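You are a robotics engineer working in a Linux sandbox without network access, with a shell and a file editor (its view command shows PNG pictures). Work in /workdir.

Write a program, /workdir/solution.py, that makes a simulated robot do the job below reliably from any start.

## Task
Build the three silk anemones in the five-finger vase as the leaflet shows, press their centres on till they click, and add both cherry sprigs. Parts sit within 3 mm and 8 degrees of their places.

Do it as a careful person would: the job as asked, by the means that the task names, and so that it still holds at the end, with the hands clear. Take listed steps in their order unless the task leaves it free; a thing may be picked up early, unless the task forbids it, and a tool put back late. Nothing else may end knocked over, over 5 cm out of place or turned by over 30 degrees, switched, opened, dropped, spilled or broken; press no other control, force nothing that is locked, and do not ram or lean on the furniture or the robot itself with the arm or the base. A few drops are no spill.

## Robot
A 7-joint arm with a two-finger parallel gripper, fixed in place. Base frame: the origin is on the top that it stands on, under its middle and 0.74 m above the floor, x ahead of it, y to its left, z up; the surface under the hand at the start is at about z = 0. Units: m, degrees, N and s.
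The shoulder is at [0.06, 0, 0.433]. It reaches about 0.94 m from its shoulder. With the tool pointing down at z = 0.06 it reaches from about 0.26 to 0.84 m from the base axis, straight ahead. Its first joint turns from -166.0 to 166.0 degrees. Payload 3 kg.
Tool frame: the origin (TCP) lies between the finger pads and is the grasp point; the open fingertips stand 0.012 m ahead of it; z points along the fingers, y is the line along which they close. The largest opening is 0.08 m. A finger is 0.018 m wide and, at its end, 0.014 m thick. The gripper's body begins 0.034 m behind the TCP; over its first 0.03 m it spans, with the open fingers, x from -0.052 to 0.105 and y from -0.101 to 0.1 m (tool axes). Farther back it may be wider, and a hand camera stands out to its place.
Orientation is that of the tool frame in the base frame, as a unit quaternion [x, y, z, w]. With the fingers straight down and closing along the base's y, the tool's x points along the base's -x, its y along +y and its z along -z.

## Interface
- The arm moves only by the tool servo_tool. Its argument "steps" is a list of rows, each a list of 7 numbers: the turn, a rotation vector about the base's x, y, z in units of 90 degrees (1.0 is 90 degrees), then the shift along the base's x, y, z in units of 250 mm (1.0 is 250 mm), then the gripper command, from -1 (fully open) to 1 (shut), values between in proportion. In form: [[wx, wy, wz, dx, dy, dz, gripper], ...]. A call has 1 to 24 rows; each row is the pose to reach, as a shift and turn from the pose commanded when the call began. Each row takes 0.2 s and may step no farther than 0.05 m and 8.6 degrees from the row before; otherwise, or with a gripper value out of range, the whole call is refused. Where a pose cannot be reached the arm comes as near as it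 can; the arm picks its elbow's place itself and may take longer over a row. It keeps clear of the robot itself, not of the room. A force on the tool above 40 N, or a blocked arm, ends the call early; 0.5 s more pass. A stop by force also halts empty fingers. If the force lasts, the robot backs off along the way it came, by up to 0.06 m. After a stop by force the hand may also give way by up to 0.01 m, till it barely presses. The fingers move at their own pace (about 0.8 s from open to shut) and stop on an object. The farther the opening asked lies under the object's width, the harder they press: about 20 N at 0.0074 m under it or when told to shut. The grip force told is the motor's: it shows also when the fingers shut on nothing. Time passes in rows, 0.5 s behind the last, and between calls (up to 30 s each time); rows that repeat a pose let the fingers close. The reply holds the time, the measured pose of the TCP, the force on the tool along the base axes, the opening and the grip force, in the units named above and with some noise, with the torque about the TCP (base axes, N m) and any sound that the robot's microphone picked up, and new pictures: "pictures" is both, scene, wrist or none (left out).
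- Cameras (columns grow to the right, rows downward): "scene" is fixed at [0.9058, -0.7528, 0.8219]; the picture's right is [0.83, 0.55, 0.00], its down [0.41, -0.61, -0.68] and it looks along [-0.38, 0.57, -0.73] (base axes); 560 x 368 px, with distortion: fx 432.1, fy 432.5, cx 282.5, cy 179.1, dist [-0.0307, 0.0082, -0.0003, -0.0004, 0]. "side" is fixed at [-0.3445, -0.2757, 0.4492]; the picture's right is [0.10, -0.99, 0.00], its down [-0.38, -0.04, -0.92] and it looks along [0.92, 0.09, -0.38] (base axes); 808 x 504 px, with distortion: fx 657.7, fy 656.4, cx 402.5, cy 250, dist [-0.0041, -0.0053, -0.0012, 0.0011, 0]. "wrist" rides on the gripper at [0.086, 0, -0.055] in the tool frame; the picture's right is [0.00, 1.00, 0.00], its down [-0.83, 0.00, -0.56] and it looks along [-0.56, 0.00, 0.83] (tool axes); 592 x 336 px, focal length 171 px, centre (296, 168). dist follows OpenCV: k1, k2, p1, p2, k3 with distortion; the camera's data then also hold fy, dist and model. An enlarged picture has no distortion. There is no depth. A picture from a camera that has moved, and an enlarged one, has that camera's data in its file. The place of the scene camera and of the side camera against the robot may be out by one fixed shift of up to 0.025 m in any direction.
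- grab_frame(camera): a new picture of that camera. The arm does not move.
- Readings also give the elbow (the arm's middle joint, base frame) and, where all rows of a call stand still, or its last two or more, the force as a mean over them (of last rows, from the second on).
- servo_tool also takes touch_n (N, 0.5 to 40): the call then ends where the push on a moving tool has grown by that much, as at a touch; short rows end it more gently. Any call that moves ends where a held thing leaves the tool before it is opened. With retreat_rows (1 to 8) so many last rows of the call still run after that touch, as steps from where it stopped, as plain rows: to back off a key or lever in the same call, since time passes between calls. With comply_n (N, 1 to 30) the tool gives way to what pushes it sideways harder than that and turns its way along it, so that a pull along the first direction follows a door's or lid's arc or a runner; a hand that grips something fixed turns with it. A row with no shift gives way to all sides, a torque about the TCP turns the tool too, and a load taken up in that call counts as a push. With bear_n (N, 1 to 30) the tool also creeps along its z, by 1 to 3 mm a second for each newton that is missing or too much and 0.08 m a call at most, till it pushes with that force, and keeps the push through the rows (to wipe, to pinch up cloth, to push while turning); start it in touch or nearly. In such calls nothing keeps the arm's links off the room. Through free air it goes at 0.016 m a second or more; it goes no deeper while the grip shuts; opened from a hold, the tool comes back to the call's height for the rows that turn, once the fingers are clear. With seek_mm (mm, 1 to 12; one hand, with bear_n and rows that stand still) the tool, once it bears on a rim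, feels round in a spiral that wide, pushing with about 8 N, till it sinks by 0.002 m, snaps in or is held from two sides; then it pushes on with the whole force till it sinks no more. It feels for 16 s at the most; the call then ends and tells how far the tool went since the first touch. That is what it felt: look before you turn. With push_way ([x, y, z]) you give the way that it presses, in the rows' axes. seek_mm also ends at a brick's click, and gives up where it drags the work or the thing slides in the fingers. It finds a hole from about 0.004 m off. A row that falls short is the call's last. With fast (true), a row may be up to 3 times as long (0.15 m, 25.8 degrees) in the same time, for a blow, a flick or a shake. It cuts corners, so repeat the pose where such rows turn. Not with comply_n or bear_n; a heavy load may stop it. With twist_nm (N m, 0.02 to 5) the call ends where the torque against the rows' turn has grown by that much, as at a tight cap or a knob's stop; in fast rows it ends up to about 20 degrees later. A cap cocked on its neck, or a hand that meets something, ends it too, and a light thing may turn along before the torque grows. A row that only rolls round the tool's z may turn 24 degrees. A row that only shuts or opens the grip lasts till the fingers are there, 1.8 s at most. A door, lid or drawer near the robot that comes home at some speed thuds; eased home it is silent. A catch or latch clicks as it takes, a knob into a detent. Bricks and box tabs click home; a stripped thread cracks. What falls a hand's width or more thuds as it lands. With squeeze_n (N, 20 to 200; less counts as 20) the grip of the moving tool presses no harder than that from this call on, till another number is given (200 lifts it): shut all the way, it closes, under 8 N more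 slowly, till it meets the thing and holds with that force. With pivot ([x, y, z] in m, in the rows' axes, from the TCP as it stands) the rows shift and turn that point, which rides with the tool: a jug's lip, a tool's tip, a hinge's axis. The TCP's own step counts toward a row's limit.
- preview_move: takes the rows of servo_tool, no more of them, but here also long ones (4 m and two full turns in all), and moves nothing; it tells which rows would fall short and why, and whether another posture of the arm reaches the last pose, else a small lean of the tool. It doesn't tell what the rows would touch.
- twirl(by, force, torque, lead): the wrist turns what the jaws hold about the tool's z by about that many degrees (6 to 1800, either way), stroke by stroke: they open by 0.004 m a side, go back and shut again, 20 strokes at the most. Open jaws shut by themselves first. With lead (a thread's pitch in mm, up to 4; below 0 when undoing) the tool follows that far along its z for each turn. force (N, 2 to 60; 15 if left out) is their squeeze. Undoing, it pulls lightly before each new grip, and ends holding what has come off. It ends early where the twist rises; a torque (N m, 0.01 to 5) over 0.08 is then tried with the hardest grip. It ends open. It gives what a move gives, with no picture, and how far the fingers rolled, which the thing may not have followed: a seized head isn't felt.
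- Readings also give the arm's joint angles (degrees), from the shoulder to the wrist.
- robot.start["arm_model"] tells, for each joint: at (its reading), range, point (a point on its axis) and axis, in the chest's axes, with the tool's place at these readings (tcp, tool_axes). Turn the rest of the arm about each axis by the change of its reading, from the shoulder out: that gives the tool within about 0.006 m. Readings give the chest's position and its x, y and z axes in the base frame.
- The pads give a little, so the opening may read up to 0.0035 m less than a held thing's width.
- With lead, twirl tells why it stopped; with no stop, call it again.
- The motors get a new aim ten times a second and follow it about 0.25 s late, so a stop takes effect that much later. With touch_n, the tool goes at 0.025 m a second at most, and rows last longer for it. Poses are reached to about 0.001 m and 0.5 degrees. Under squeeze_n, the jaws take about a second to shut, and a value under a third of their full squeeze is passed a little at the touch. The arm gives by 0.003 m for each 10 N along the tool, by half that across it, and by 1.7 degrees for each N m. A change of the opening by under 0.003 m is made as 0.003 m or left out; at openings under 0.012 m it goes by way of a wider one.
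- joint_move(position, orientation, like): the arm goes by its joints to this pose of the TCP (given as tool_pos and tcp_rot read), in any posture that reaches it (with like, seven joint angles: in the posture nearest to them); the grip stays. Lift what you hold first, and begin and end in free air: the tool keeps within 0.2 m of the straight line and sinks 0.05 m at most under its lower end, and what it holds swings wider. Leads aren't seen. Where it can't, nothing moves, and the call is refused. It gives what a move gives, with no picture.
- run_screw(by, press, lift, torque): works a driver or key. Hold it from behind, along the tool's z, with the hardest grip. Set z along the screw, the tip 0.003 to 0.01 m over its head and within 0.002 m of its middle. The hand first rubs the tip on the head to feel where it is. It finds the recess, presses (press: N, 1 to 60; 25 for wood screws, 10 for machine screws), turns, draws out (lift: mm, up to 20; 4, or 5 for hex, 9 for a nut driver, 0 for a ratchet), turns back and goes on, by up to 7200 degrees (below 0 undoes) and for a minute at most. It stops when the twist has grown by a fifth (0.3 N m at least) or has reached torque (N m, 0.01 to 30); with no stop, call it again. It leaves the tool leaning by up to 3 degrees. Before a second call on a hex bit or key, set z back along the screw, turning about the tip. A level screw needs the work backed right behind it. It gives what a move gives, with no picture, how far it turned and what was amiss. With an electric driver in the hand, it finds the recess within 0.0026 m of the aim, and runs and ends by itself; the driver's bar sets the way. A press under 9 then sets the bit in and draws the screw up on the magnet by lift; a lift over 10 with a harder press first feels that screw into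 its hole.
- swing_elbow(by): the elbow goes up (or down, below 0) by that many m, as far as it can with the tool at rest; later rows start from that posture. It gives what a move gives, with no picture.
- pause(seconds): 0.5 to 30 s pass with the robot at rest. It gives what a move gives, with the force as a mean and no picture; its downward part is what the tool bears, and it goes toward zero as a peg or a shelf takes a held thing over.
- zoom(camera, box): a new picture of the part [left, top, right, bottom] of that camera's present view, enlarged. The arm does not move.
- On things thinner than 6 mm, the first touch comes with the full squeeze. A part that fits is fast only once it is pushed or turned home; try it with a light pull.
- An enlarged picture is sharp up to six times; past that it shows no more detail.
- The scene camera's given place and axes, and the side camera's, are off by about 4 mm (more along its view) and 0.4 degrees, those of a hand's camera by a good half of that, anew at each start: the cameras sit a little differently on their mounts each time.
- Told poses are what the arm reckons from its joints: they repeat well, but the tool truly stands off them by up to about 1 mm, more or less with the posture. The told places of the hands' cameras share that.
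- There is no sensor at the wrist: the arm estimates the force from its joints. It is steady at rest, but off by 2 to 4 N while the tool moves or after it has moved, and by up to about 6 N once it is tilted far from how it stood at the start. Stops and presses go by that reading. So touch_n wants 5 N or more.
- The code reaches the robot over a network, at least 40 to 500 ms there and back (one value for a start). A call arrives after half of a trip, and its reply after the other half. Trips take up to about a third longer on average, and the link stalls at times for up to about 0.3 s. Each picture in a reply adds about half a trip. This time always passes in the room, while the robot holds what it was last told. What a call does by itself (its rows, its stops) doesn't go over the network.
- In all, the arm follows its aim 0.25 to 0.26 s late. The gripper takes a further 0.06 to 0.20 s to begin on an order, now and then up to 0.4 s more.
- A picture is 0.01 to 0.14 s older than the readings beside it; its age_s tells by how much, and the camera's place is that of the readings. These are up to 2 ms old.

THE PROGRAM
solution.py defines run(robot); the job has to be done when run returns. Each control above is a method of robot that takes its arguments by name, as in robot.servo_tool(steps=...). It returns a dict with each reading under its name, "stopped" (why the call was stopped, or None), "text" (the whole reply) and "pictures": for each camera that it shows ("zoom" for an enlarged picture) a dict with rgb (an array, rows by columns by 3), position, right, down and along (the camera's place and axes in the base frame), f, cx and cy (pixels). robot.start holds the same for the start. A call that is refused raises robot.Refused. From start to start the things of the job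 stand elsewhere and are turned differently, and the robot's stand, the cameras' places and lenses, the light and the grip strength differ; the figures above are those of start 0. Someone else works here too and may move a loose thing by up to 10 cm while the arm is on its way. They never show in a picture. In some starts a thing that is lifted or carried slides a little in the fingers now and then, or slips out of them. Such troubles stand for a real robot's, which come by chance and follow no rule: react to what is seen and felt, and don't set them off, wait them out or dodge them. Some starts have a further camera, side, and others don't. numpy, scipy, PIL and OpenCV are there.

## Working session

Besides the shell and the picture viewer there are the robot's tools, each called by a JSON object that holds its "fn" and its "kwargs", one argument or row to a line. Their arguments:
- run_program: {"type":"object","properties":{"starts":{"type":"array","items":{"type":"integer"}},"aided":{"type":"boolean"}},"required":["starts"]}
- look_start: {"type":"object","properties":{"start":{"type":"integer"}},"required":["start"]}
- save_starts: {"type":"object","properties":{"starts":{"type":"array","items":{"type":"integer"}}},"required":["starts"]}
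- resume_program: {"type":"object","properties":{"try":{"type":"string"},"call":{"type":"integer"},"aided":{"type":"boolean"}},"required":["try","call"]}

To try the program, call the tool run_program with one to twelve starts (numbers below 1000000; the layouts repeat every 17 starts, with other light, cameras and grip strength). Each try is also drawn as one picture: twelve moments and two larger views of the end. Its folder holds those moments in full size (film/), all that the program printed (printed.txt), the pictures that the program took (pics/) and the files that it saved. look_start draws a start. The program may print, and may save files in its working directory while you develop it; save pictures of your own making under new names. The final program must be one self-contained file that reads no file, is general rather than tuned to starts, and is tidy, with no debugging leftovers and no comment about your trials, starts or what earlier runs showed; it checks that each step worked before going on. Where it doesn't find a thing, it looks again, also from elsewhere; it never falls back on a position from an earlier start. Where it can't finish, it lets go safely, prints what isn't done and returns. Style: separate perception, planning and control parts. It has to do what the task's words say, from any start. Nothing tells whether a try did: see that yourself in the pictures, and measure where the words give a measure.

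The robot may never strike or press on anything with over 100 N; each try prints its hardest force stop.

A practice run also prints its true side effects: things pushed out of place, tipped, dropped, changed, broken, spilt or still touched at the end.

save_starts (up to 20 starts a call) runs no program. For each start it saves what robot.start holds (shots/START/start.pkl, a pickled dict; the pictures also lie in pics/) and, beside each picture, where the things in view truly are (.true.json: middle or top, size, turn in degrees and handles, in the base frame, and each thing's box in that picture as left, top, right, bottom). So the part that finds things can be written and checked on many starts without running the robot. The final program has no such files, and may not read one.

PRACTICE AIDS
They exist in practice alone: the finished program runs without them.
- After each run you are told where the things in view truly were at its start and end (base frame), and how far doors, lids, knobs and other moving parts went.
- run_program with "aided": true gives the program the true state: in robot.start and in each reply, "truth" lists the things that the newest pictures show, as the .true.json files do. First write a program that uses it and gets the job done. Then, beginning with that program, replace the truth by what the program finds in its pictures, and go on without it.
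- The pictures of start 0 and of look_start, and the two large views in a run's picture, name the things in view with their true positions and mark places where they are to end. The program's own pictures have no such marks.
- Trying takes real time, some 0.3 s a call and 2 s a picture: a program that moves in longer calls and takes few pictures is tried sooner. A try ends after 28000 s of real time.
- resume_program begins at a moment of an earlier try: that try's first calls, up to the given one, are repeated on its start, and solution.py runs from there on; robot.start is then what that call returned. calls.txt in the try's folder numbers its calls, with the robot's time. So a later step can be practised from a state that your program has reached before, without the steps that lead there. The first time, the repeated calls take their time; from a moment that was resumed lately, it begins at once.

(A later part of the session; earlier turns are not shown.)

```bash
cd /workdir; cat dev/src/30_kinematics.py
```

```text
# ======================================================================================
# Planning: the arm's kinematics and its shape
# ======================================================================================

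def spins(axis, angles):
    """Rotations about one axis by many angles."""
    x, y, z = axis
    k = np.array([[0, -z, y], [z, 0, -x], [-y, x, 0]])
    angles = np.asarray(angles)[..., None, None]
    return np.eye(3) + np.sin(angles) * k + (1 - np.cos(angles)) * (k @ k)


def apply(rotations, vectors):
    return (rotations @ np.asarray(vectors)[..., None])[..., 0]


def swing(axis, start, end):
    """Angle about the axis that turns start towards end."""
    start, end = (v - np.multiply.outer(v @ axis, axis) for v in (start, end))
    return np.arctan2(np.cross(start, end) @ axis, np.sum(start * end, -1))


def swings_to_dot(axis, vector, other, value):
    """Both angles about the axis after which vector . other is the value; NaN if none."""
    fixed = (vector @ axis) * (other @ axis)
    size = np.linalg.norm(np.cross(vector, axis), axis=-1) * np.linalg.norm(np.cross(other, axis), axis=-1)
    ratio = (value - fixed) / np.maximum(size, 1e-12)
    spread = np.where(np.abs(ratio) <= 1, np.arccos(np.clip(ratio, -1, 1)), np.nan)
    middle = swing(axis, vector, other)
    return middle + spread, middle - spread


class Kinematics:
    """Forward and inverse kinematics from the arm's own description; angles in radians."""

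    SQUARE = np.radians([0.0, 0.0, 0.0, 90.0, 0.0, 90.0, 0.0])   # upper arm up, forearm level
    ROLLS = np.radians(np.arange(-204.0, 119.0, 4.0))
    # Spheres round the links in the square posture: link, middle from the shoulder, radius.
    SPHERES = np.array([
        (0, 0.0, 0.0, -0.305, 0.074), (0, 0.0, 0.0, -0.27, 0.078), (0, 0.0, 0.0, -0.235, 0.078),
        (0, -0.07, 0.0, -0.29, 0.085), (0, 0.0, 0.0, -0.195, 0.075),
        (0, 0.0, 0.0, -0.15, 0.07), (1, 0.0, -0.02, -0.08, 0.064), (1, 0.0, -0.03, 0.0, 0.063),
        (1, 0.0, -0.075, 0.0, 0.06), (2, 0.0, 0.03, 0.0, 0.063), (2, 0.0, 0.075, 0.0, 0.06),
        (2, 0.0, 0.02, 0.08, 0.064), (2, 0.0, 0.0, 0.16, 0.062),
        (3, 0.0, 0.0, 0.23, 0.065), (3, 0.083, 0.06, 0.316, 0.062), (4, 0.083, -0.06, 0.316, 0.062),
        (4, 0.17, 0.0, 0.398, 0.065), (5, 0.24, 0.0, 0.398, 0.06), (5, 0.3, 0.05, 0.398, 0.05),
        (5, 0.35, 0.08, 0.398, 0.04), (5, 0.4, 0.085, 0.398, 0.04), (5, 0.4665, 0.078, 0.398, 0.056),
        (5, 0.4665, 0.035, 0.398, 0.056), (6, 0.4665, -0.005, 0.398, 0.056),
        (6, 0.51, -0.005, 0.398, 0.056), (6, 0.5545, 0.0, 0.435, 0.05), (6, 0.5545, 0.0, 0.385, 0.05)])
    TRUNK, FOREARM = slice(0, 13), slice(18, None)

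    def __init__(self, start):
        model = start["arm_model"]
        chest = Pose(np.array(start["chest position"]), np.array(start["chest axes"]).T)
        self.limits = np.radians(model["range"])
        self.rest = np.radians(model["at"])
        self.points = chest.to_base(model["point"])
        self.axes = unit(np.array(model["axis"]) @ chest.R.T)
        self.tool = Pose(chest.to_base(model["tcp"]), chest.R @ np.array(model["tool_axes"]).T)
        R, t = self.links(self.SQUARE)
        self.tool = Pose(R[7] @ self.tool.p + t[7], R[7] @ self.tool.R)
        self.points, self.axes = apply(R[:7], self.points) + t[:7], apply(R[:7], self.axes)
        self.rest = self.SQUARE
        self.shoulder, self.elbow, self.wrist = self.points[[1, 3, 5]]

    def links(self, q):
        """Turn and shift of the base and of each link."""
        q = np.asarray(q)
        R, t = [np.broadcast_to(np.eye(3), q.shape[:-1] + (3, 3))], [np.zeros(q.shape[:-1] + (3,))]
        for i in range(7):
            step = spins(self.axes[i], q[..., i] - self.rest[i])
            t.append(t[-1] + apply(R[-1], self.points[i] - step @ self.points[i]))
            R.append(R[-1] @ step)
        return np.stack(R, -3), np.stack(t, -2)

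    def forward(self, q):
        R, t = self.links(q)
        return Pose(R[..., 7, :, :] @ self.tool.p + t[..., 7, :], R[..., 7, :, :] @ self.tool.R)

    def spheres(self, q):
        R, t = self.links(q)
        link = self.SPHERES[:, 0].astype(int)
        return apply(R[..., link, :, :], self.shoulder + self.SPHERES[:, 1:4]) + t[..., link, :]

    def inverse(self, pose, margin=np.radians(1.5), rolls=ROLLS):
        """The postures that reach the pose, one row each, sampled over the last joint."""
        a, shoulder, wrist = self.axes, self.shoulder, self.wrist
        whole = pose.R @ self.tool.R.T
        undo = spins(a[6], -rolls)
        R = whole @ undo
        centre = pose.p + (self.points[6] + undo @ (wrist - self.points[6]) - self.tool.p) @ whole.T
        upper, fore = shoulder - self.elbow, wrist - self.elbow
        span = np.sum((centre - shoulder) ** 2, -1)
        bends = swings_to_dot(a[3], fore, upper, (upper @ upper + fore @ fore - span) / 2)
        seen = apply(np.swapaxes(R, -1, -2), shoulder - centre)
        found = []
        for q4 in bends:
            R4 = spins(a[3], q4)
            held = self.elbow + np.swapaxes(R4, -1, -2) @ upper - wrist
            for q6 in swings_to_dot(a[5], seen, a[4], held @ a[4]):
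                R6 = spins(a[5], q6)
                q5 = swing(a[4], apply(R6, seen), held)
                R123 = R @ np.swapaxes(R4 @ spins(a[4], q5) @ R6, -1, -2)
                arm = R123 @ a[2]
                for q2 in swings_to_dot(a[1], a[2], a[0], arm @ a[0]):
                    R2 = spins(a[1], q2)
                    q1 = swing(a[0], R2 @ a[2], arm)
                    rest = np.swapaxes(spins(a[0], q1) @ R2, -1, -2) @ R123
                    q3 = swing(a[2], a[1], rest @ a[1])
                    found.append(np.stack([q1, q2, q3, q4, q5, q6, rolls], -1))
        q = np.concatenate(found) + self.SQUARE
        middle = self.limits.mean(1)
        q = (q - middle + np.pi) % (2 * np.pi) - np.pi + middle
        return q[np.all((q > self.limits[:, 0] + margin) & (q < self.limits[:, 1] - margin), 1)]

    def strain(self, q):
        """Low for an upright, untwisted posture that is far from the joints' ends."""
        room = np.minimum(q - self.limits[:, 0], self.limits[:, 1] - q)
        tight = np.maximum(0, 1 - room / np.radians(10)) ** 2
        stretched = np.maximum(0, 1 - (q[..., 3] - np.radians(27)) / np.radians(25)) ** 2
        lean = np.sin(q[..., 1]) * np.sin(q[..., 2])
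        return 0.25 * q[..., 2] ** 2 + 6 * lean ** 2 + 0.6 * q[..., 4] ** 2 + tight.sum(-1) + stretched


def hand_boxes(opening):
    """The hand as boxes in the tool frame: low corner and high corner. The first two are the pads."""
    y = opening / 2
    fingers = [((-0.009, y, -0.009), (0.009, y + 0.015, 0.012)),
               ((-0.0105, y, -0.02), (0.0105, y + 0.023, -0.005)),
               ((-0.0105, y, -0.036), (0.0105, y + 0.027, -0.018))]
    boxes = []
    for low, high in fingers:
        boxes += [(low, high), ((low[0], -high[1], low[2]), (high[0], -low[1], high[2]))]
    return np.array(boxes + [
        ((-0.021, -0.102, -0.125), (0.021, 0.104, -0.034)), ((-0.031, -0.05, -0.11), (0.031, 0.05, -0.06)),
        ((-0.053, -0.03, -0.082), (-0.02, 0.03, -0.044)), ((0.074, -0.014, -0.085), (0.107, 0.014, -0.046)),
        ((0.02, -0.007, -0.102), (0.08, 0.007, -0.068)), ((-0.044, -0.044, -0.17), (0.044, 0.044, -0.106)),
        ((0.0, -0.086, -0.152), (0.075, 0.0, -0.106))])


CORNERS = np.array([(i, j, k) for i in (0, 1) for j in (0, 1) for k in (0, 1)])


def box_gaps(boxes, points):
    """Distance from each point to the nearest of the boxes."""
    best = np.full(points.shape[:-1], np.inf, np.float32)
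    coordinates = np.moveaxis(points, -1, 0).astype(np.float32, order="C")
    for box in boxes.astype(np.float32):
        np.minimum(best, sum((x - np.clip(x, low, high)) ** 2 for x, low, high in zip(coordinates, *box)), out=best)
    return np.sqrt(best)


@dataclass
class Load:
    """A held part, in tool axes."""
    kind: Kind
    held: Spot

    @cached_property
    def points(self):
        return np.vstack([circle(self.held.at(height), self.held.axis, radius, 12)
                          for height, radius in self.kind.outline])

    def gaps(self, points):
        height = (points - self.held.foot) @ self.held.axis
        out = np.linalg.norm(points - self.held.at(height), axis=-1)
        return np.min([np.hypot(np.maximum(out - max(a, b), 0), height - np.clip(height, low, high))
                       for (low, a), (high, b) in zip(self.kind.outline, self.kind.outline[1:])], 0)


STAND = ((-0.24, -0.13, 0.07), (0.155, 0.22, 0.1))   # the plate that carries the arm, as a box


def robot_stand():
    """The plate that carries the arm and the round foot under it, as spheres."""
    low, high = np.array(STAND) + [[0.004], [-0.004]]
    length, width, thickness = np.diag(high - low)
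    sides = [sheet(corner, edge, thickness, 0.012) for corner, edge in
             ((low, length), (low, width), (low + width, length), (low + length, width))]
    top = sheet(low + 0.011, length * 0.94, width * 0.94, 0.024)
    foot = circle(np.array([0.0, 0.0, 0.035]), UP, 0.105, 36)
    mast = segment([-0.19, 0.17, 0.1], [-0.19, 0.17, 0.9], 0.04)
    return np.vstack([balls(np.vstack(sides), 0.007), balls(top, 0.018), balls(foot, 0.03), balls(mast, 0.04)])


class Space:
    """Obstacles (spheres, walls, the table top and the arm's stand) and the gaps that the robot keeps from them."""

    ARM_MARGIN = 0.012       # extra room for the links, as the arm picks its elbow's place itself
    OWN_MARGIN = 0.03        # the arm stops by itself when it comes this near its own trunk
    TABLE_CREDIT = 0.004     # the table's height is known better than the places of things

    def __init__(self, kinematics, spheres, walls=(), table=None):
        self.kin, self.walls, self.table = kinematics, list(walls), table
        self.spheres = np.vstack([robot_stand(), np.reshape(spheres, (-1, 4))])

    def _near(self, points, reach):
        points = points.reshape(-1, 3)
        centres = self.spheres[:, :3]
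        inside = np.all((centres > points.min(0) - reach) & (centres < points.max(0) + reach), 1)
        return self.spheres[inside]

    def hand_gap(self, poses, opening, load=None, low_pads=False):
        """Least gap of the hand and its load for each of many poses."""
        boxes = hand_boxes(opening)
        own = np.vstack([*boxes[:, CORNERS, np.arange(3)]] + ([load.points] if load else []))
        bounds = np.array([(own.min(0), own.max(0))])
        corners = poses.p[:, None] + own @ np.swapaxes(poses.R, 1, 2)
        gap = corners[:, 16 if low_pads else 0:, 2].min(1) + self.TABLE_CREDIT
        for point, normal in self.walls:
            gap = np.minimum(gap, ((corners - point) @ normal).min(1))
        for at in range(0, len(gap), 32):
            some = slice(at, at + 32)
            near = self._near(corners[some], 0.06)
            if len(near):
                local = (near[:, :3] - poses.p[some, None]) @ poses.R[some]
                gaps = box_gaps(bounds, local) - near[:, 3]
                close = gaps < 0.05
                exact = np.minimum(box_gaps(boxes, local[close]), load.gaps(local[close]) if load else np.inf)
                gaps[close] = exact - np.broadcast_to(near[:, 3], close.shape)[close]
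                gap[some] = np.minimum(gap[some], gaps.min(1))
        return np.minimum(gap, 0.05)

    def arm_gap(self, q, opening=0.08):
        """Least gap of the links from the room, and of the hand and forearm from the trunk."""
        kin = self.kin
        centres, radii = kin.spheres(q), kin.SPHERES[:, 4]
        trunk, moving = centres[:, kin.TRUNK], centres[:, kin.TRUNK.stop:]
        sizes = radii[kin.TRUNK.stop:] + self.ARM_MARGIN
        gap = (moving[..., 2] - sizes).min(1)
        for point, normal in self.walls:
            gap = np.minimum(gap, ((moving - point) @ normal - sizes).min(1))
        near = self._near(moving, 0.13)
        if len(near):
            apart = (cdist(moving.reshape(-1, 3), near[:, :3]) - near[:, 3]).min(1)
            gap = np.minimum(gap, (apart.reshape(len(q), -1) - sizes).min(1))
        apart = np.linalg.norm(centres[:, kin.FOREARM, None] - trunk[:, None], axis=-1)
        gap = np.minimum(gap, (apart - radii[kin.FOREARM, None] - radii[kin.TRUNK]).min((1, 2)) - self.OWN_MARGIN)
        tool = kin.forward(q)
        own = box_gaps(hand_boxes(opening), (trunk - tool.p[:, None]) @ tool.R) - radii[kin.TRUNK]
        return np.minimum(np.minimum(gap, own.min(1) - self.ARM_MARGIN), 0.05)

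    def gap(self, q, opening, load=None):
        return np.minimum(self.arm_gap(q, opening), self.hand_gap(self.kin.forward(q), opening, load))

    def sight_gap(self, eyes, target):
        """How far the line from each eye to the target passes from the obstacles."""
        near = self._near(np.vstack([eyes, target]), 0.04)
        if not len(near):
            return np.full(len(eyes), 0.05)
        way = eyes - target
        rel = near[:, :3] - target
        share = np.clip(rel @ way.T / np.sum(way * way, 1), 0, 1)
        return (np.linalg.norm(rel[:, None] - share[..., None] * way, axis=-1) - near[:, 3:]).min(0)

    def hazard(self, points):
        """How likely a part that drops from each point is to go over the table's edge, or on or against a thing."""
        scatter = 0.025 + 0.2 * np.maximum(points[..., 2], 0)
        apart = cKDTree(self.spheres[:, :2]).query(points[..., :2])[0]
        return np.exp(-np.maximum(self.table.room(points), 0) / scatter) + 0.25 * np.exp(-apart / scatter)

    def posture(self, poses, opening, near, need=0.003):
        """The best posture at the first pose from which the arm can follow the others: (cost, q)."""
        kin = self.kin
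        q = kin.inverse(poses[0])
        if not len(q):
            return None
        cost = kin.strain(q) + 0.03 * np.sum((q - near) ** 2, 1)
        best = np.argsort(cost)[:24]
        q, cost = q[best], cost[best]
        gap = self.arm_gap(q, opening)
        for pose in poses[1:]:
            later = kin.inverse(pose)
            if not len(later):
                return None
            apart = np.abs(q[:, None] - later)
            apart[..., [0, 2]] *= np.clip(np.abs(q[:, None, 1:2]) * 2, 0.3, 1)
            follow = later[apart.max(2).argmin(1)]
            gap = np.minimum(gap, self.arm_gap(follow, opening))
            cost = cost + 0.5 * kin.strain(follow) + np.where(apart.max(2).min(1) > 0.45, np.inf, 0)
        cost = np.where(gap >= need, cost + np.maximum(0, 1 - gap / 0.025) ** 2, np.inf)
        return (cost.min(), q[cost.argmin()]) if np.isfinite(cost.min()) else None


class PathPlanner:
    """A short way through joint space between two postures that keeps a margin from things."""

    LEVERS = np.array([0.7, 0.7, 0.4, 0.5, 0.3, 0.35, 0.12])   # the most that a radian moves the hand

    def __init__(self, space, opening, load, start, goal, margin):
        self.space, self.kin, self.opening, self.load, self.margin = space, space.kin, opening, load, margin
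        self.ends = np.array([start, goal])
        self.end_poses, self.end_gaps = self.kin.forward(self.ends), space.gap(self.ends, opening, load)

    def _clear(self, q):
        """Near an end that stands closer to things than the margin, that much gap will do."""
        tool, ends = self.kin.forward(q), self.end_poses
        apart = (np.linalg.norm(tool.p[:, None] - ends.p, axis=-1)
                 + 0.1 * np.linalg.norm(tool.R[:, None] - ends.R, axis=(2, 3)))
        need = np.minimum(self.margin, (self.end_gaps + 5 * self.margin * apart).min(1) - 0.002)
        return self.space.gap(q, self.opening, self.load) >= need

    def _steps(self, a, b):
        return np.linspace(a, b, int(np.abs(b - a) @ self.LEVERS / 0.015) + 3)

    def _free(self, a, b):
        q = self._steps(a, b)
        return self._clear(q[2::6]).all() and self._clear(q).all()

    def _nearest(self, pose, q):
        """The posture at the pose that is most like this one, in a list; empty if there is none."""
        options = self.kin.inverse(pose, np.radians(2.5))
        return list(options[np.argsort(np.sum((options - q) ** 2, 1) + 0.3 * self.kin.strain(options))[:1]])

    def _lifted(self, q):
        pose = self.kin.forward(q)
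        out = unit((pose.p - self.kin.shoulder) * [1, 1, 0])
        reach = (pose.p - self.kin.shoulder) @ out
        upright = frame_about(-pose.R[:, 2]).T @ pose.R
        found = []
        for height in (0.05, 0.1, 0.16, 0.23, 0.32):
            ease = out * np.clip(np.clip(reach, 0.38, 0.65) - reach, -height, height)
            for option in (pose.shifted(UP * height), pose.shifted(-pose.R[:, 2] * height),
                           pose.shifted(UP * height + ease), Pose(pose.p + UP * height + ease, upright)):
                found += self._nearest(option, q) if option.p[2] < 0.56 else []
        return found

    def _lengths(self, nodes):
        places = self.kin.forward(nodes).p
        return (np.linalg.norm((nodes[:, None] - nodes) * [1, 1, 0.6, 0.8, 0.5, 0.6, 0.3], axis=-1)
                + 4 * np.linalg.norm(places[:, None] - places, axis=-1) + 0.25)

    def _shortest(self, between):
        """The shortest free way from end to end over any of these postures."""
        between = np.reshape(between, (-1, 7))
        nodes = np.vstack([self.ends, between[self._clear(between)]]) if len(between) else self.ends
        length, checked = self._lengths(nodes), set()
        for _ in range(120):
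            cost, before = dijkstra(length, indices=0, return_predecessors=True)
            if not np.isfinite(cost[1]):
                return None
            way = [1]
            while way[0] != 0:
                way.insert(0, before[way[0]])
            for i, j in zip(way, way[1:]):
                if (i, j) not in checked and not self._free(nodes[i], nodes[j]):
                    length[i, j] = length[j, i] = 0
                    break
                checked.add((i, j))
            else:
                return list(nodes[way])
        return None

    def _grow(self, tree, target, most):
        """Grow a tree (a list of ways from its root) towards a posture; the new way, if any."""
        way = min(tree, key=lambda way: np.abs(way[-1] - target) @ self.LEVERS)
        q = self._steps(way[-1], target)[1:most]
        count = np.append(self._clear(q), False).argmin()
        if count:
            tree.append(way + [q[count - 1]])
        return tree[-1] if count else None

    def _explored(self):
        """A way found by growing random trees from both ends, then straightened."""
        random, trees = np.random.default_rng(0), [[[q]] for q in self.ends]
        for round_ in range(500):
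            side = round_ % 2
            middle = self.ends[0] + random.random() * (self.ends[1] - self.ends[0])
            target = middle + random.normal([0, -0.3, 0, -0.3, 0, 0.3, 0], [0.5, 0.4, 0.3, 0.4, 0.3, 0.5, 0.9])
            here = self._grow(trees[side], np.clip(target, *(self.kin.limits + [0.05, -0.05]).T), 12)
            there = here and self._grow(trees[1 - side], here[-1], None)
            if there and np.allclose(there[-1], here[-1]):
                way = there + here[-2::-1] if side else here + there[-2::-1]
                return self._straightened(way, random)
        return None

    def _straightened(self, way, random):
        for _ in range(80):
            i, j = np.sort(random.integers(0, len(way) - 1, 2))
            a, b = (way[k] + random.random() * (way[k + 1] - way[k]) for k in (i, j))
            if j > i and self._free(a, b):
                way = way[:i + 1] + [a, b] + way[j + 1:]
        kept = [0]
        while kept[-1] < len(way) - 1:
            kept.append(next((j for j in range(len(way) - 1, kept[-1] + 1, -1)
                              if self._free(way[kept[-1]], way[j])), kept[-1] + 1))
        return [way[k] for k in kept]

    def _hops(self, a, b):
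        """Split a straight joint move till the tool stays near its straight line."""
        p = self.kin.forward(np.linspace(a, b, 9)).p
        bulge = np.linalg.norm(p - np.linspace(p[0], p[-1], 9), axis=1).max()
        if bulge < 4 * self.margin and p[:, 2].min() > min(p[0, 2], p[-1, 2]) - 0.025 and np.abs(b - a).max() < 2.4:
            return [b]
        return self._hops(a, (a + b) / 2) + self._hops((a + b) / 2, b)

    def _way(self, trail):
        """The postures to pass through; the trail shows the way out of a corner."""
        way = self._shortest([])
        if way is not None:
            return way
        lifted = [q for end in self.ends for q in self._lifted(end) if self._free(end, q)]
        aside = [end + np.eye(7)[0] * swing for end in self.ends for swing in (-0.7, -0.35, 0.35, 0.7)]
        return (self._shortest(lifted)
                or self._shortest(lifted + aside + [q for side in aside for q in self._lifted(side)[2::4]])
                or self._shortest(lifted + trail[-25:])
                or self._explored())

    def plan(self, trail):
        """The postures to go to one by one, the goal last; None if there is no way."""
        way = self._way(trail)
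        return way and [q for a, b in zip(way, way[1:]) for q in self._hops(a, b)]


class CarryPlanner(PathPlanner):
    """A way on which a load comes to little harm if it drops: low, over free table and in short, slow hops."""

    HOP = 0.04

    def _places(self, q):
        tool = self.kin.forward(q)
        return tool.p + tool.R @ self.load.held.foot

    def _lengths(self, nodes):
        places = self._places(np.linspace(nodes[:, None], nodes, 7))
        runs = np.linalg.norm(np.diff(places, axis=0), axis=-1)
        return super()._lengths(nodes) + 60 * np.sum(runs * self.space.hazard((places[1:] + places[:-1]) / 2), 0)

    def _sheltered(self):
        """Postures beside the straight way, most of them nearer to the table's middle."""
        table, ends, found = self.space.table, self._places(self.ends), []
        low, high = np.sort(ends[:, 2])
        for share in (0.0, 0.25, 0.5, 0.75, 1.0):
            q, place = (pair[0] + share * (pair[1] - pair[0]) for pair in (self.ends, ends))
            R, inward = self.kin.forward(q).R, -np.sign(table.local(place)[1]) * table.across
            for aside, height in product((-0.07, 0.0, 0.08, 0.16), (low, (low + high) / 2, high + 0.01, high + 0.1)):
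                target = place * [1, 1, 0] + inward * aside + UP * height
                found += self._nearest(Pose(target - R @ self.load.held.foot, R), q)
        return found

    def _way(self, trail):
        way = super()._way(trail)
        if way is None or np.linalg.norm(np.subtract(*self._places(self.ends))) < 2 * self.HOP:
            return way
        return self._shortest(way[1:-1] + self._sheltered()) or way

    def _hops(self, a, b):
        run = np.linalg.norm(np.diff(self._places(np.linspace(a, b, 9)), axis=0), axis=1).sum()
        q = np.linspace(a, b, int(run / self.HOP) + 2)
        return [hop for a, b in zip(q, q[1:]) for hop in PathPlanner._hops(self, a, b)]


def find_way(space, opening, load, start, goal, trail):
    for margin in (0.022, 0.008):
        way = (CarryPlanner if load else PathPlanner)(space, opening, load, start, goal, margin).plan(trail)
        if way:
            return way
    return None
```

```bash
cd /workdir; cat dev/src/34_plans.py dev/src/40_control.py
```

```text
# ======================================================================================
# Planning: views, grasps and placings
# ======================================================================================

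YAWS = np.radians(np.arange(0.0, 360.0, 10.0))
HOVER = 0.045
FINE_DEPTHS = np.linspace(0.0, 0.0013, 4)


@dataclass
class Plan:
    """A pose in free air with its posture, and the pose that the hand goes on to from there."""
    cost: float
    q: np.ndarray
    ready: Pose
    work: Pose


@dataclass
class Grasp:
    """Where a part will lie in tool axes, and the tool's rotations that take it so."""
    held: Spot
    turns: np.ndarray


def pose_holding(held, target, near):
    """The tool's pose that puts a spot given in tool axes on the target, turned least from near."""
    axis = near @ held.axis
    R = turn(unit(np.cross(axis, target.axis)) * np.radians(angle_between(axis, target.axis))) @ near
    return Pose(target.foot - R @ held.foot, R)


def up_in_tool(pitch):
    return UP @ tool_rotation(0.0, pitch)


def pitch_of(held):
    """The tool's pitch at which the held part stands upright."""
    return np.degrees(np.arctan2(-held.axis[0], -held.axis[2]))


def pad_stretch(pitch, height):
    """The two ends of the pads' stretch that lies this high over their lowest corner, in tool axes."""
    pad = sheet(np.array([-0.009, 0, -0.009]), [0.018, 0, 0], [0, 0, 0.021], 0.0005)
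    above = pad @ up_in_tool(pitch)
    stretch = pad[np.abs(above - above.min() - height) < 0.0004]
    return stretch[[stretch[:, 0].argmin(), stretch[:, 0].argmax()]]


def grasps_of(part):
    """The ways to take a part that stands upright, lies on its side or is upside down."""
    kind, spot = part.kind, part.spot
    if spot.axis[2] > 0.5:
        return [Grasp(Spot(-up_in_tool(pitch) * (kind.hold + 0.012 * np.cos(np.radians(pitch))
                                                 + 0.009 * abs(np.sin(np.radians(pitch)))), up_in_tool(pitch)),
                      tool_rotation(YAWS, pitch, spot.axis))
                for pitch in (0, -10, 10, -20, 20, -30, -40, -44, -48) + (30, 40) * (kind in RODS)]
    if spot.axis[2] < -0.5:
        ways = [(pitch, tool_rotation(YAWS, pitch, -spot.axis)) for pitch in (-45, -35, 0)]
    else:
        yaw = np.arctan2(spot.axis[1], spot.axis[0])
        ways = [(pitch, tool_rotation([yaw + side], pitch)) for pitch in (-45, -30, -15, 0, 20) for side in (0, np.pi)]
    height = np.clip(spot.at(kind.waist)[2] - 0.001, 0.002, 0.009)
    return [Grasp(Spot(pad_stretch(pitch, height).mean(0) - spot.axis @ turns[0] * kind.waist, spot.axis @ turns[0]),
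                  turns) for pitch, turns in ways]


def edge_grasps_of(part):
    """Ways to take a standing part with the very edges of the pads; only good for moving it on the table."""
    kind, found = part.kind, []
    if part.spot.axis[2] > 0.9:
        for beyond, pitch in product((-0.002, 0.12 * kind.radius, 0.25 * kind.radius), (0, -20, 20, -35, -48, -54)):
            ends, up = pad_stretch(pitch, 0.005), up_in_tool(pitch)
            found += [Grasp(Spot(end + unit(end - other) * beyond - up * kind.waist, up), tool_rotation(YAWS, pitch))
                      for end, other in (ends, ends[::-1])]
    return found


def release_pitch(kind, held):
    """The tool's pitch for leaving a part on the table: a rod lying, the rest so that they end upright."""
    pitch = pitch_of(held)
    if kind in RODS:
        return np.clip(pitch - np.copysign(90, pitch), -45, 25)
    return 45 if pitch > 55 else np.clip(pitch, -45, 25)


def lowest_height(up):
    """The tool's height at which the hand is just clear of the table; up is given in tool axes."""
    return 0.002 - (hand_boxes(0.0)[:, CORNERS, np.arange(3)] @ up).min()


def open_width(kind):
    return min(0.08, max(0.024, kind.widths[1] + 0.012))


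def least_depth(kind):
    """How far the part's foot has to be under its entry before it may be let go."""
    return 0.011 if kind in RODS else 0.0025 if kind in (SMALL_RING, CENTRE) else 0.005


def repeats(turns, failed):
    """How many of the failed rotations each of these is like; endless for one that has failed twice."""
    traces = np.einsum("aij,bij->ab", turns, np.reshape(failed, (-1, 3, 3)))
    return np.where((traces > 2.96).sum(1) < 2, (traces > 2.4).sum(1), np.inf)


def crowding(gap, roomy):
    return np.maximum(0, 1 - gap / roomy) ** 2


class Planner:
    """Chooses among the ways to hold the hand: in reach, clear of things, with a free view."""

    def __init__(self, kinematics, mount):
        self.kin, self.mount = kinematics, mount

    def _best(self, space, ready, work, costs, opening, near):
        best = None
        for i in np.argsort(costs):
            if not np.isfinite(costs[i]) or (best and costs[i] >= best.cost - 0.05):
                break
            poses = [Pose(pose.p[i], pose.R[i]) for pose in (ready, work) if pose]
            posture = space.posture(poses, opening, near)
            if posture and (best is None or costs[i] + posture[0] < best.cost):
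                best = Plan(costs[i] + posture[0], posture[1], poses[0], poses[-1])
        return best

    def _sight(self, space, poses, target):
        return space.sight_gap(poses.p + poses.R @ self.mount.p, target)

    def overhead(self, space, under, target, outward, near, opening, load):
        """The camera high over a place, or as near it as the arm reaches well, aimed at the target
        with the picture's long side along outward."""
        rel = (under - self.kin.shoulder) * [1, 1, 0]
        aside = rel - outward * (rel @ outward)
        rel = aside + outward * max(rel @ outward, np.sqrt(max(0.3 ** 2 - aside @ aside, 0)))
        under = self.kin.shoulder * [1, 1, 0] + unit(rel) * min(np.linalg.norm(rel), 0.6)
        yaw = np.arctan2(outward[1], outward[0]) + np.radians([90, -90, 90, -90])
        eyes = under + np.outer([0.47, 0.47, 0.52, 0.52], UP)
        sight = target - eyes
        R = tool_rotation(yaw, np.degrees(np.arctan2(np.sum(sight * heading(yaw), 1), -sight[:, 2])) - 20)
        poses = Pose(eyes - R @ self.mount.p, R)
        costs = np.where(space.hand_gap(poses, opening, load) > 0.02, 0.0, np.inf)
        return self._best(space, poses, None, costs, opening, near)

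    def view(self, space, target, distance, yaws, slants, near, opening, load, costs):
        """A pose that shows the target from one of these yaws, each at its cost, and slants (degrees from upright)."""
        aheads = (35, 25, 45)     # of the line of sight, against the tool's axis
        yaw, slant, ahead = (a.ravel() for a in np.meshgrid(yaws, slants, aheads, indexing="ij"))
        R = tool_rotation(yaw, slant - ahead)
        eyes = target + distance * (UP * np.cos(np.radians(slant))[:, None]
                                    - heading(yaw) * np.sin(np.radians(slant))[:, None])
        poses = Pose(eyes - R @ self.mount.p, R)
        sight = np.array([space.sight_gap(eye[None], eye + 0.8 * (target - eye))[0] for eye in eyes])
        costs = (np.repeat(costs, len(slants) * len(aheads)) + 2 * crowding(sight, 0.02)
                 + 0.01 * (np.abs(slant - slants[0]) + np.abs(ahead - aheads[0])))
        return self._best(space, poses, None, np.where(space.hand_gap(poses, opening, load) > 0.02, costs, np.inf),
                          opening, near)

    def grasp(self, space, part, grasp, near, failed=()):
        """The hand over the part and round it; the space holds everything but the part."""
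        kind, spot, R = part.kind, part.spot, grasp.turns
        work = Pose(spot.foot - R @ grasp.held.foot, R)
        back = np.broadcast_to(spot.axis, work.p.shape) if part.sunk else unit(UP - R[:, :, 2])
        ready, opening = work.shifted(back * HOVER), open_width(kind)
        gaps = np.min([space.hand_gap(work.shifted(back * HOVER * share), opening, low_pads=True)
                       for share in (0, 0.5, 1)], 0)
        seen = spot.at(0.05 if kind is SPRIG else kind.height - 0.006) + UP * 0.004
        costs = 3 * crowding(gaps, 0.02) + 2 * repeats(R, failed) + sum(
            2 * crowding(self._sight(space, poses, seen), 0.012) for poses in (ready, work))
        return self._best(space, ready, work, np.where(gaps > 0.003, costs, np.inf), opening, near)

    def _waiting(self, kind, held):
        """Where the entry lies in tool axes while the part waits, so that the camera looks down on it
        past the part."""
        eye = self.mount.p - held.foot
        height = eye @ held.axis
        out = np.linalg.norm(eye - height * held.axis)
        wait = max(0.018 if kind in RODS else 0.025, 0.75 * out - height)
        aside = 0.0
        for above, radius in ((0, 0.008),) if kind in RODS else kind.outline:
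            share = (above + wait) / (height + wait)
            if share < 0.8:
                aside = max(aside, (radius + 0.007 - out * share) / (1 - share))
        return held.foot - held.axis * wait + unit(eye - height * held.axis) * aside, wait

    def placing(self, space, kind, held, entry, depths, near, failed, squeeze):
        """The held part near an entry (a pin's tip or a tube's mouth), and as deep as it may go.

        Depths are those of its foot under the entry: the least at which it may be let go, and where
        it sits home. The opened fingers may come closer to things than they should by squeeze.
        """
        R = frame_about(entry.axis) @ turn(YAWS[:, None] * UP) @ frame_about(held.axis).T
        level, (waiting, wait) = Pose(entry.foot - R @ held.foot, R), self._waiting(kind, held)
        ready, width, load = Pose(entry.foot - R @ waiting, R), open_width(kind), Load(kind, held)

        def gaps_at(deep, opening):
            return space.hand_gap(level.shifted(-entry.axis * deep), opening)
        gaps = np.min([space.hand_gap(poses, width, load) for poses in (ready, level.shifted(entry.axis * wait))]
                      + [gaps_at(deep, width) + squeeze for deep in (-wait / 2, depths[0])], 0)
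        depth, goes = np.full(len(YAWS), -1.0), gaps > 0.001
        for deep, opening, room in ([(deep, np.mean(kind.widths), 0.001) for deep in depths[0] + FINE_DEPTHS]
                                    + [(deep, width, 0.005) for deep in np.linspace(*depths, 5)[1:]]):
            goes &= gaps_at(deep, opening) > room
            depth[goes] = deep
        costs = (3 * crowding(gaps, 0.015) + (depths[1] - depth) * 20
                 + 3 * crowding(self._sight(space, ready, entry.at(0.004)), 0.008)
                 + crowding(self._sight(space, level, entry.at(0.004)), 0.008) + 3 * repeats(R, failed))
        work = level.shifted(-entry.axis * depth[:, None])
        return self._best(space, ready, work, np.where(depth > 0, costs, np.inf), width, near)

    def pressing(self, space, top, near):
        """The shut fingertips over a top, and on it."""
        for pitch in (0, -10, 10, -20, -30):
            R = tool_rotation(YAWS, pitch, top.axis)
            work = Pose(top.at(-0.009) + R[:, :, 2] * -0.021, R)
            ready = work.shifted(top.axis * 0.04)
            gaps = np.minimum(space.hand_gap(ready, 0.0), space.hand_gap(work, 0.0))
            costs = 3 * crowding(gaps, 0.015) + 3 * crowding(self._sight(space, ready, top.at(0.004)), 0.008)
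            plan = self._best(space, ready, work, np.where(gaps > 0.002, costs, np.inf), 0.0, near)
            if plan:
                return plan
        return None

    def setting_down(self, space, table, kind, held, near):
        """The held part over a free place well inside the table, and as low there as the hand goes."""
        pitch, here = release_pitch(kind, held), self.kin.forward(near).p
        up, load = up_in_tool(pitch), Load(kind, held)
        height = max(0.001 - (load.points @ up).min(), lowest_height(up))
        places = table.grid(0.03).points().reshape(-1, 3)
        reach = np.linalg.norm((places - self.kin.shoulder)[:, :2], axis=1)
        free = (cdist(places, space.spheres[:, :3]) - space.spheres[:, 3]).min(1)
        costs = (4 * crowding(free, 0.13) + 6 * crowding(table.room(places), 0.22) + ((reach - 0.52) / 0.2) ** 2
                 + np.linalg.norm(places - here, axis=1))
        R = tool_rotation(YAWS, pitch)
        for place in places[np.argsort(costs)[:12]]:
            work = Pose(np.tile(place + UP * height, (len(YAWS), 1)), R)
            gaps = space.hand_gap(work.shifted(UP * 0.015), open_width(kind), load)
            plan = self._best(space, work.shifted(UP * HOVER), work,
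                              np.where(gaps > 0.012, crowding(gaps, 0.02), np.inf), open_width(kind), near)
            if plan:
                return plan
        return None

# ======================================================================================
# Control: moving
# ======================================================================================

class Trouble(Exception):
    """A step didn't work out."""


class Missing(Trouble):
    """A part isn't where it was thought to be; it may lie near this place."""

    def __init__(self, part, near):
        super().__init__(f"the {part} isn't where it should be")
        self.part, self.near = part, near


class Lost(Trouble):
    """A part wasn't found anywhere."""


class VaseMoved(Trouble):
    """The vase doesn't show where it was."""


class Arm:
    """The robot's controls in metres and poses, with the pose it was last told kept track of."""

    FULL_OPENING = 0.08
    FINEST = 5500.0      # pixels for a metre; finer pictures show more than the known shapes hold

    def __init__(self, robot):
        self.robot = robot
        self.clicked = self.touched = False
        self._read(robot.start)
        self.aim = self.pose
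        self.asked = min(self.opening, self.FULL_OPENING)
        self.camera_error, self.cast = np.zeros(6), None
        self.lens = Picture(robot.start["pictures"]["wrist"])
        self.mount = Pose(self.pose.to_tool(self.lens.eye), self.pose.R.T @ self.lens.R)

    def _read(self, reply):
        self.pose = Pose(np.array(reply["tool_pos"], float), Rotation.from_quat(reply["tcp_rot"]).as_matrix())
        self.q = np.radians(reply["joint angles"])
        self.opening = reply["grip_width"]
        self.force = np.array(reply["contact_force"], float)
        self.slipped = "left the tool" in reply["text"]
        self.clicked |= "snap" in reply["text"]

    def _servo(self, rows, end, **options):
        """Send the rows; True if all of them ran."""
        reply = self.robot.servo_tool(steps=[[float(x) for x in row] for row in rows], **options)
        self._read(reply)
        self.touched = bool(reply["stopped"]) and not self.slipped
        cut_short = bool(reply["stopped"]) or "out of reach" in reply["text"]
        give = 0.003 + 0.0004 * np.linalg.norm(self.force)
        if cut_short or np.linalg.norm(self.pose.p - end.p) > give:
            self.aim = self.pose
            return False
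        self.aim = end
        return True

    def _rows(self, target, step):
        shift, spin = target.p - self.aim.p, rotvec_of(target.R @ self.aim.R.T)
        count = max(1, int(np.ceil(max(np.linalg.norm(shift) / step, np.degrees(np.linalg.norm(spin)) / 6))))
        grip = float(np.clip(1 - 2 * self.asked / self.FULL_OPENING, -1, 1))
        shares = np.arange(1, count + 1) / count
        return [[*(spin * s / (np.pi / 2)), *(shift * s / 0.25), grip] for s in shares], shift, spin

    def line(self, target, step=0.02, rest=1, **options):
        """Straight move; False if a touch, a force or the arm's reach ended it early."""
        while True:
            rows, shift, spin = self._rows(target, step)
            if len(rows) + rest <= 24:
                return self._servo(rows + rows[-1:] * rest, target, **options)
            share = min(20, len(rows) - 1) / len(rows)
            end = Pose(self.aim.p + shift * share, turn(spin * share) @ self.aim.R)
            if not self._servo(rows[:min(20, len(rows) - 1)], end, **options):
                return False

    def settle(self, target, within=0.0003, tries=3):
        """Go to the target and take out what the joints' friction leaves over."""
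        if not self.line(target):
            return False
        for _ in range(tries):
            miss = target.p - self.pose.p
            if np.linalg.norm(miss) < within * 1.5:
                break
            if not self.line(self.aim.shifted(miss * 0.8)):
                return False
        return True

    def grip(self, opening, **options):
        self.asked = opening
        self.line(self.aim, rest=2, **options)

    def ease_open(self, opening):
        """Open in small steps, so that what was held doesn't follow a finger."""
        widths = np.linspace(self.opening, opening, max(2, int((opening - self.opening) / 0.004) + 1))[1:]
        self.asked = opening
        self._servo([[0] * 6 + [1 - 2 * width / self.FULL_OPENING] for width in (*widths, opening)], self.aim)

    def joint_move(self, pose, q):
        """Whether the arm arrived; None if it refused to go."""
        try:
            reply = self.robot.joint_move(position=[float(x) for x in pose.p],
                                          orientation=[float(x) for x in Rotation.from_matrix(pose.R).as_quat()],
                                          like=[float(x) for x in np.degrees(q)])
        except self.robot.Refused:
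            return None
        self._read(reply)
        arrived = not reply["stopped"] and np.linalg.norm(self.pose.p - pose.p) < 0.004
        self.aim = pose if arrived else self.pose
        return arrived

    def _pixels(self, points):
        self.lens.told = Pose(self.pose.to_base(self.mount.p), self.pose.R @ self.mount.R)
        return np.clip(self.lens.correct(self.camera_error).project(points), 0, self.lens.size)

    def _zoom(self, middle, factor):
        half = self.lens.size / factor / 2
        middle = np.clip(middle, half, self.lens.size - half)
        reply = self.robot.zoom(camera="wrist", box=[float(x) for x in (*(middle - half), *(middle + half))])
        return Picture(reply["pictures"]["zoom"], self.camera_error, self.pose, self.opening, self.cast)

    def look(self, points):
        """A picture of the hand's camera, enlarged so far as these points stay in it."""
        uv = self._pixels(points)
        factor = (self.lens.size / np.maximum(np.ptp(uv, axis=0), 1)).min()
        factor = min(factor, self.FINEST / self.lens.scale(np.mean(points, 0)))
        return self._zoom((uv.min(0) + uv.max(0)) / 2, np.clip(factor, 1.05, 6.0))

    def look_ahead(self, target):
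        """All that the hand's camera sees short of the fingers, round the target."""
        return self._zoom([self._pixels(target)[0], 0.0], 1.56)

    def look_from_afar(self):
        """Pictures of the cameras that are fixed in the room."""
        names = [name for name in self.robot.start["pictures"] if name != "wrist"]
        return [Picture(self.robot.grab_frame(camera=name)["pictures"][name]) for name in names]
```

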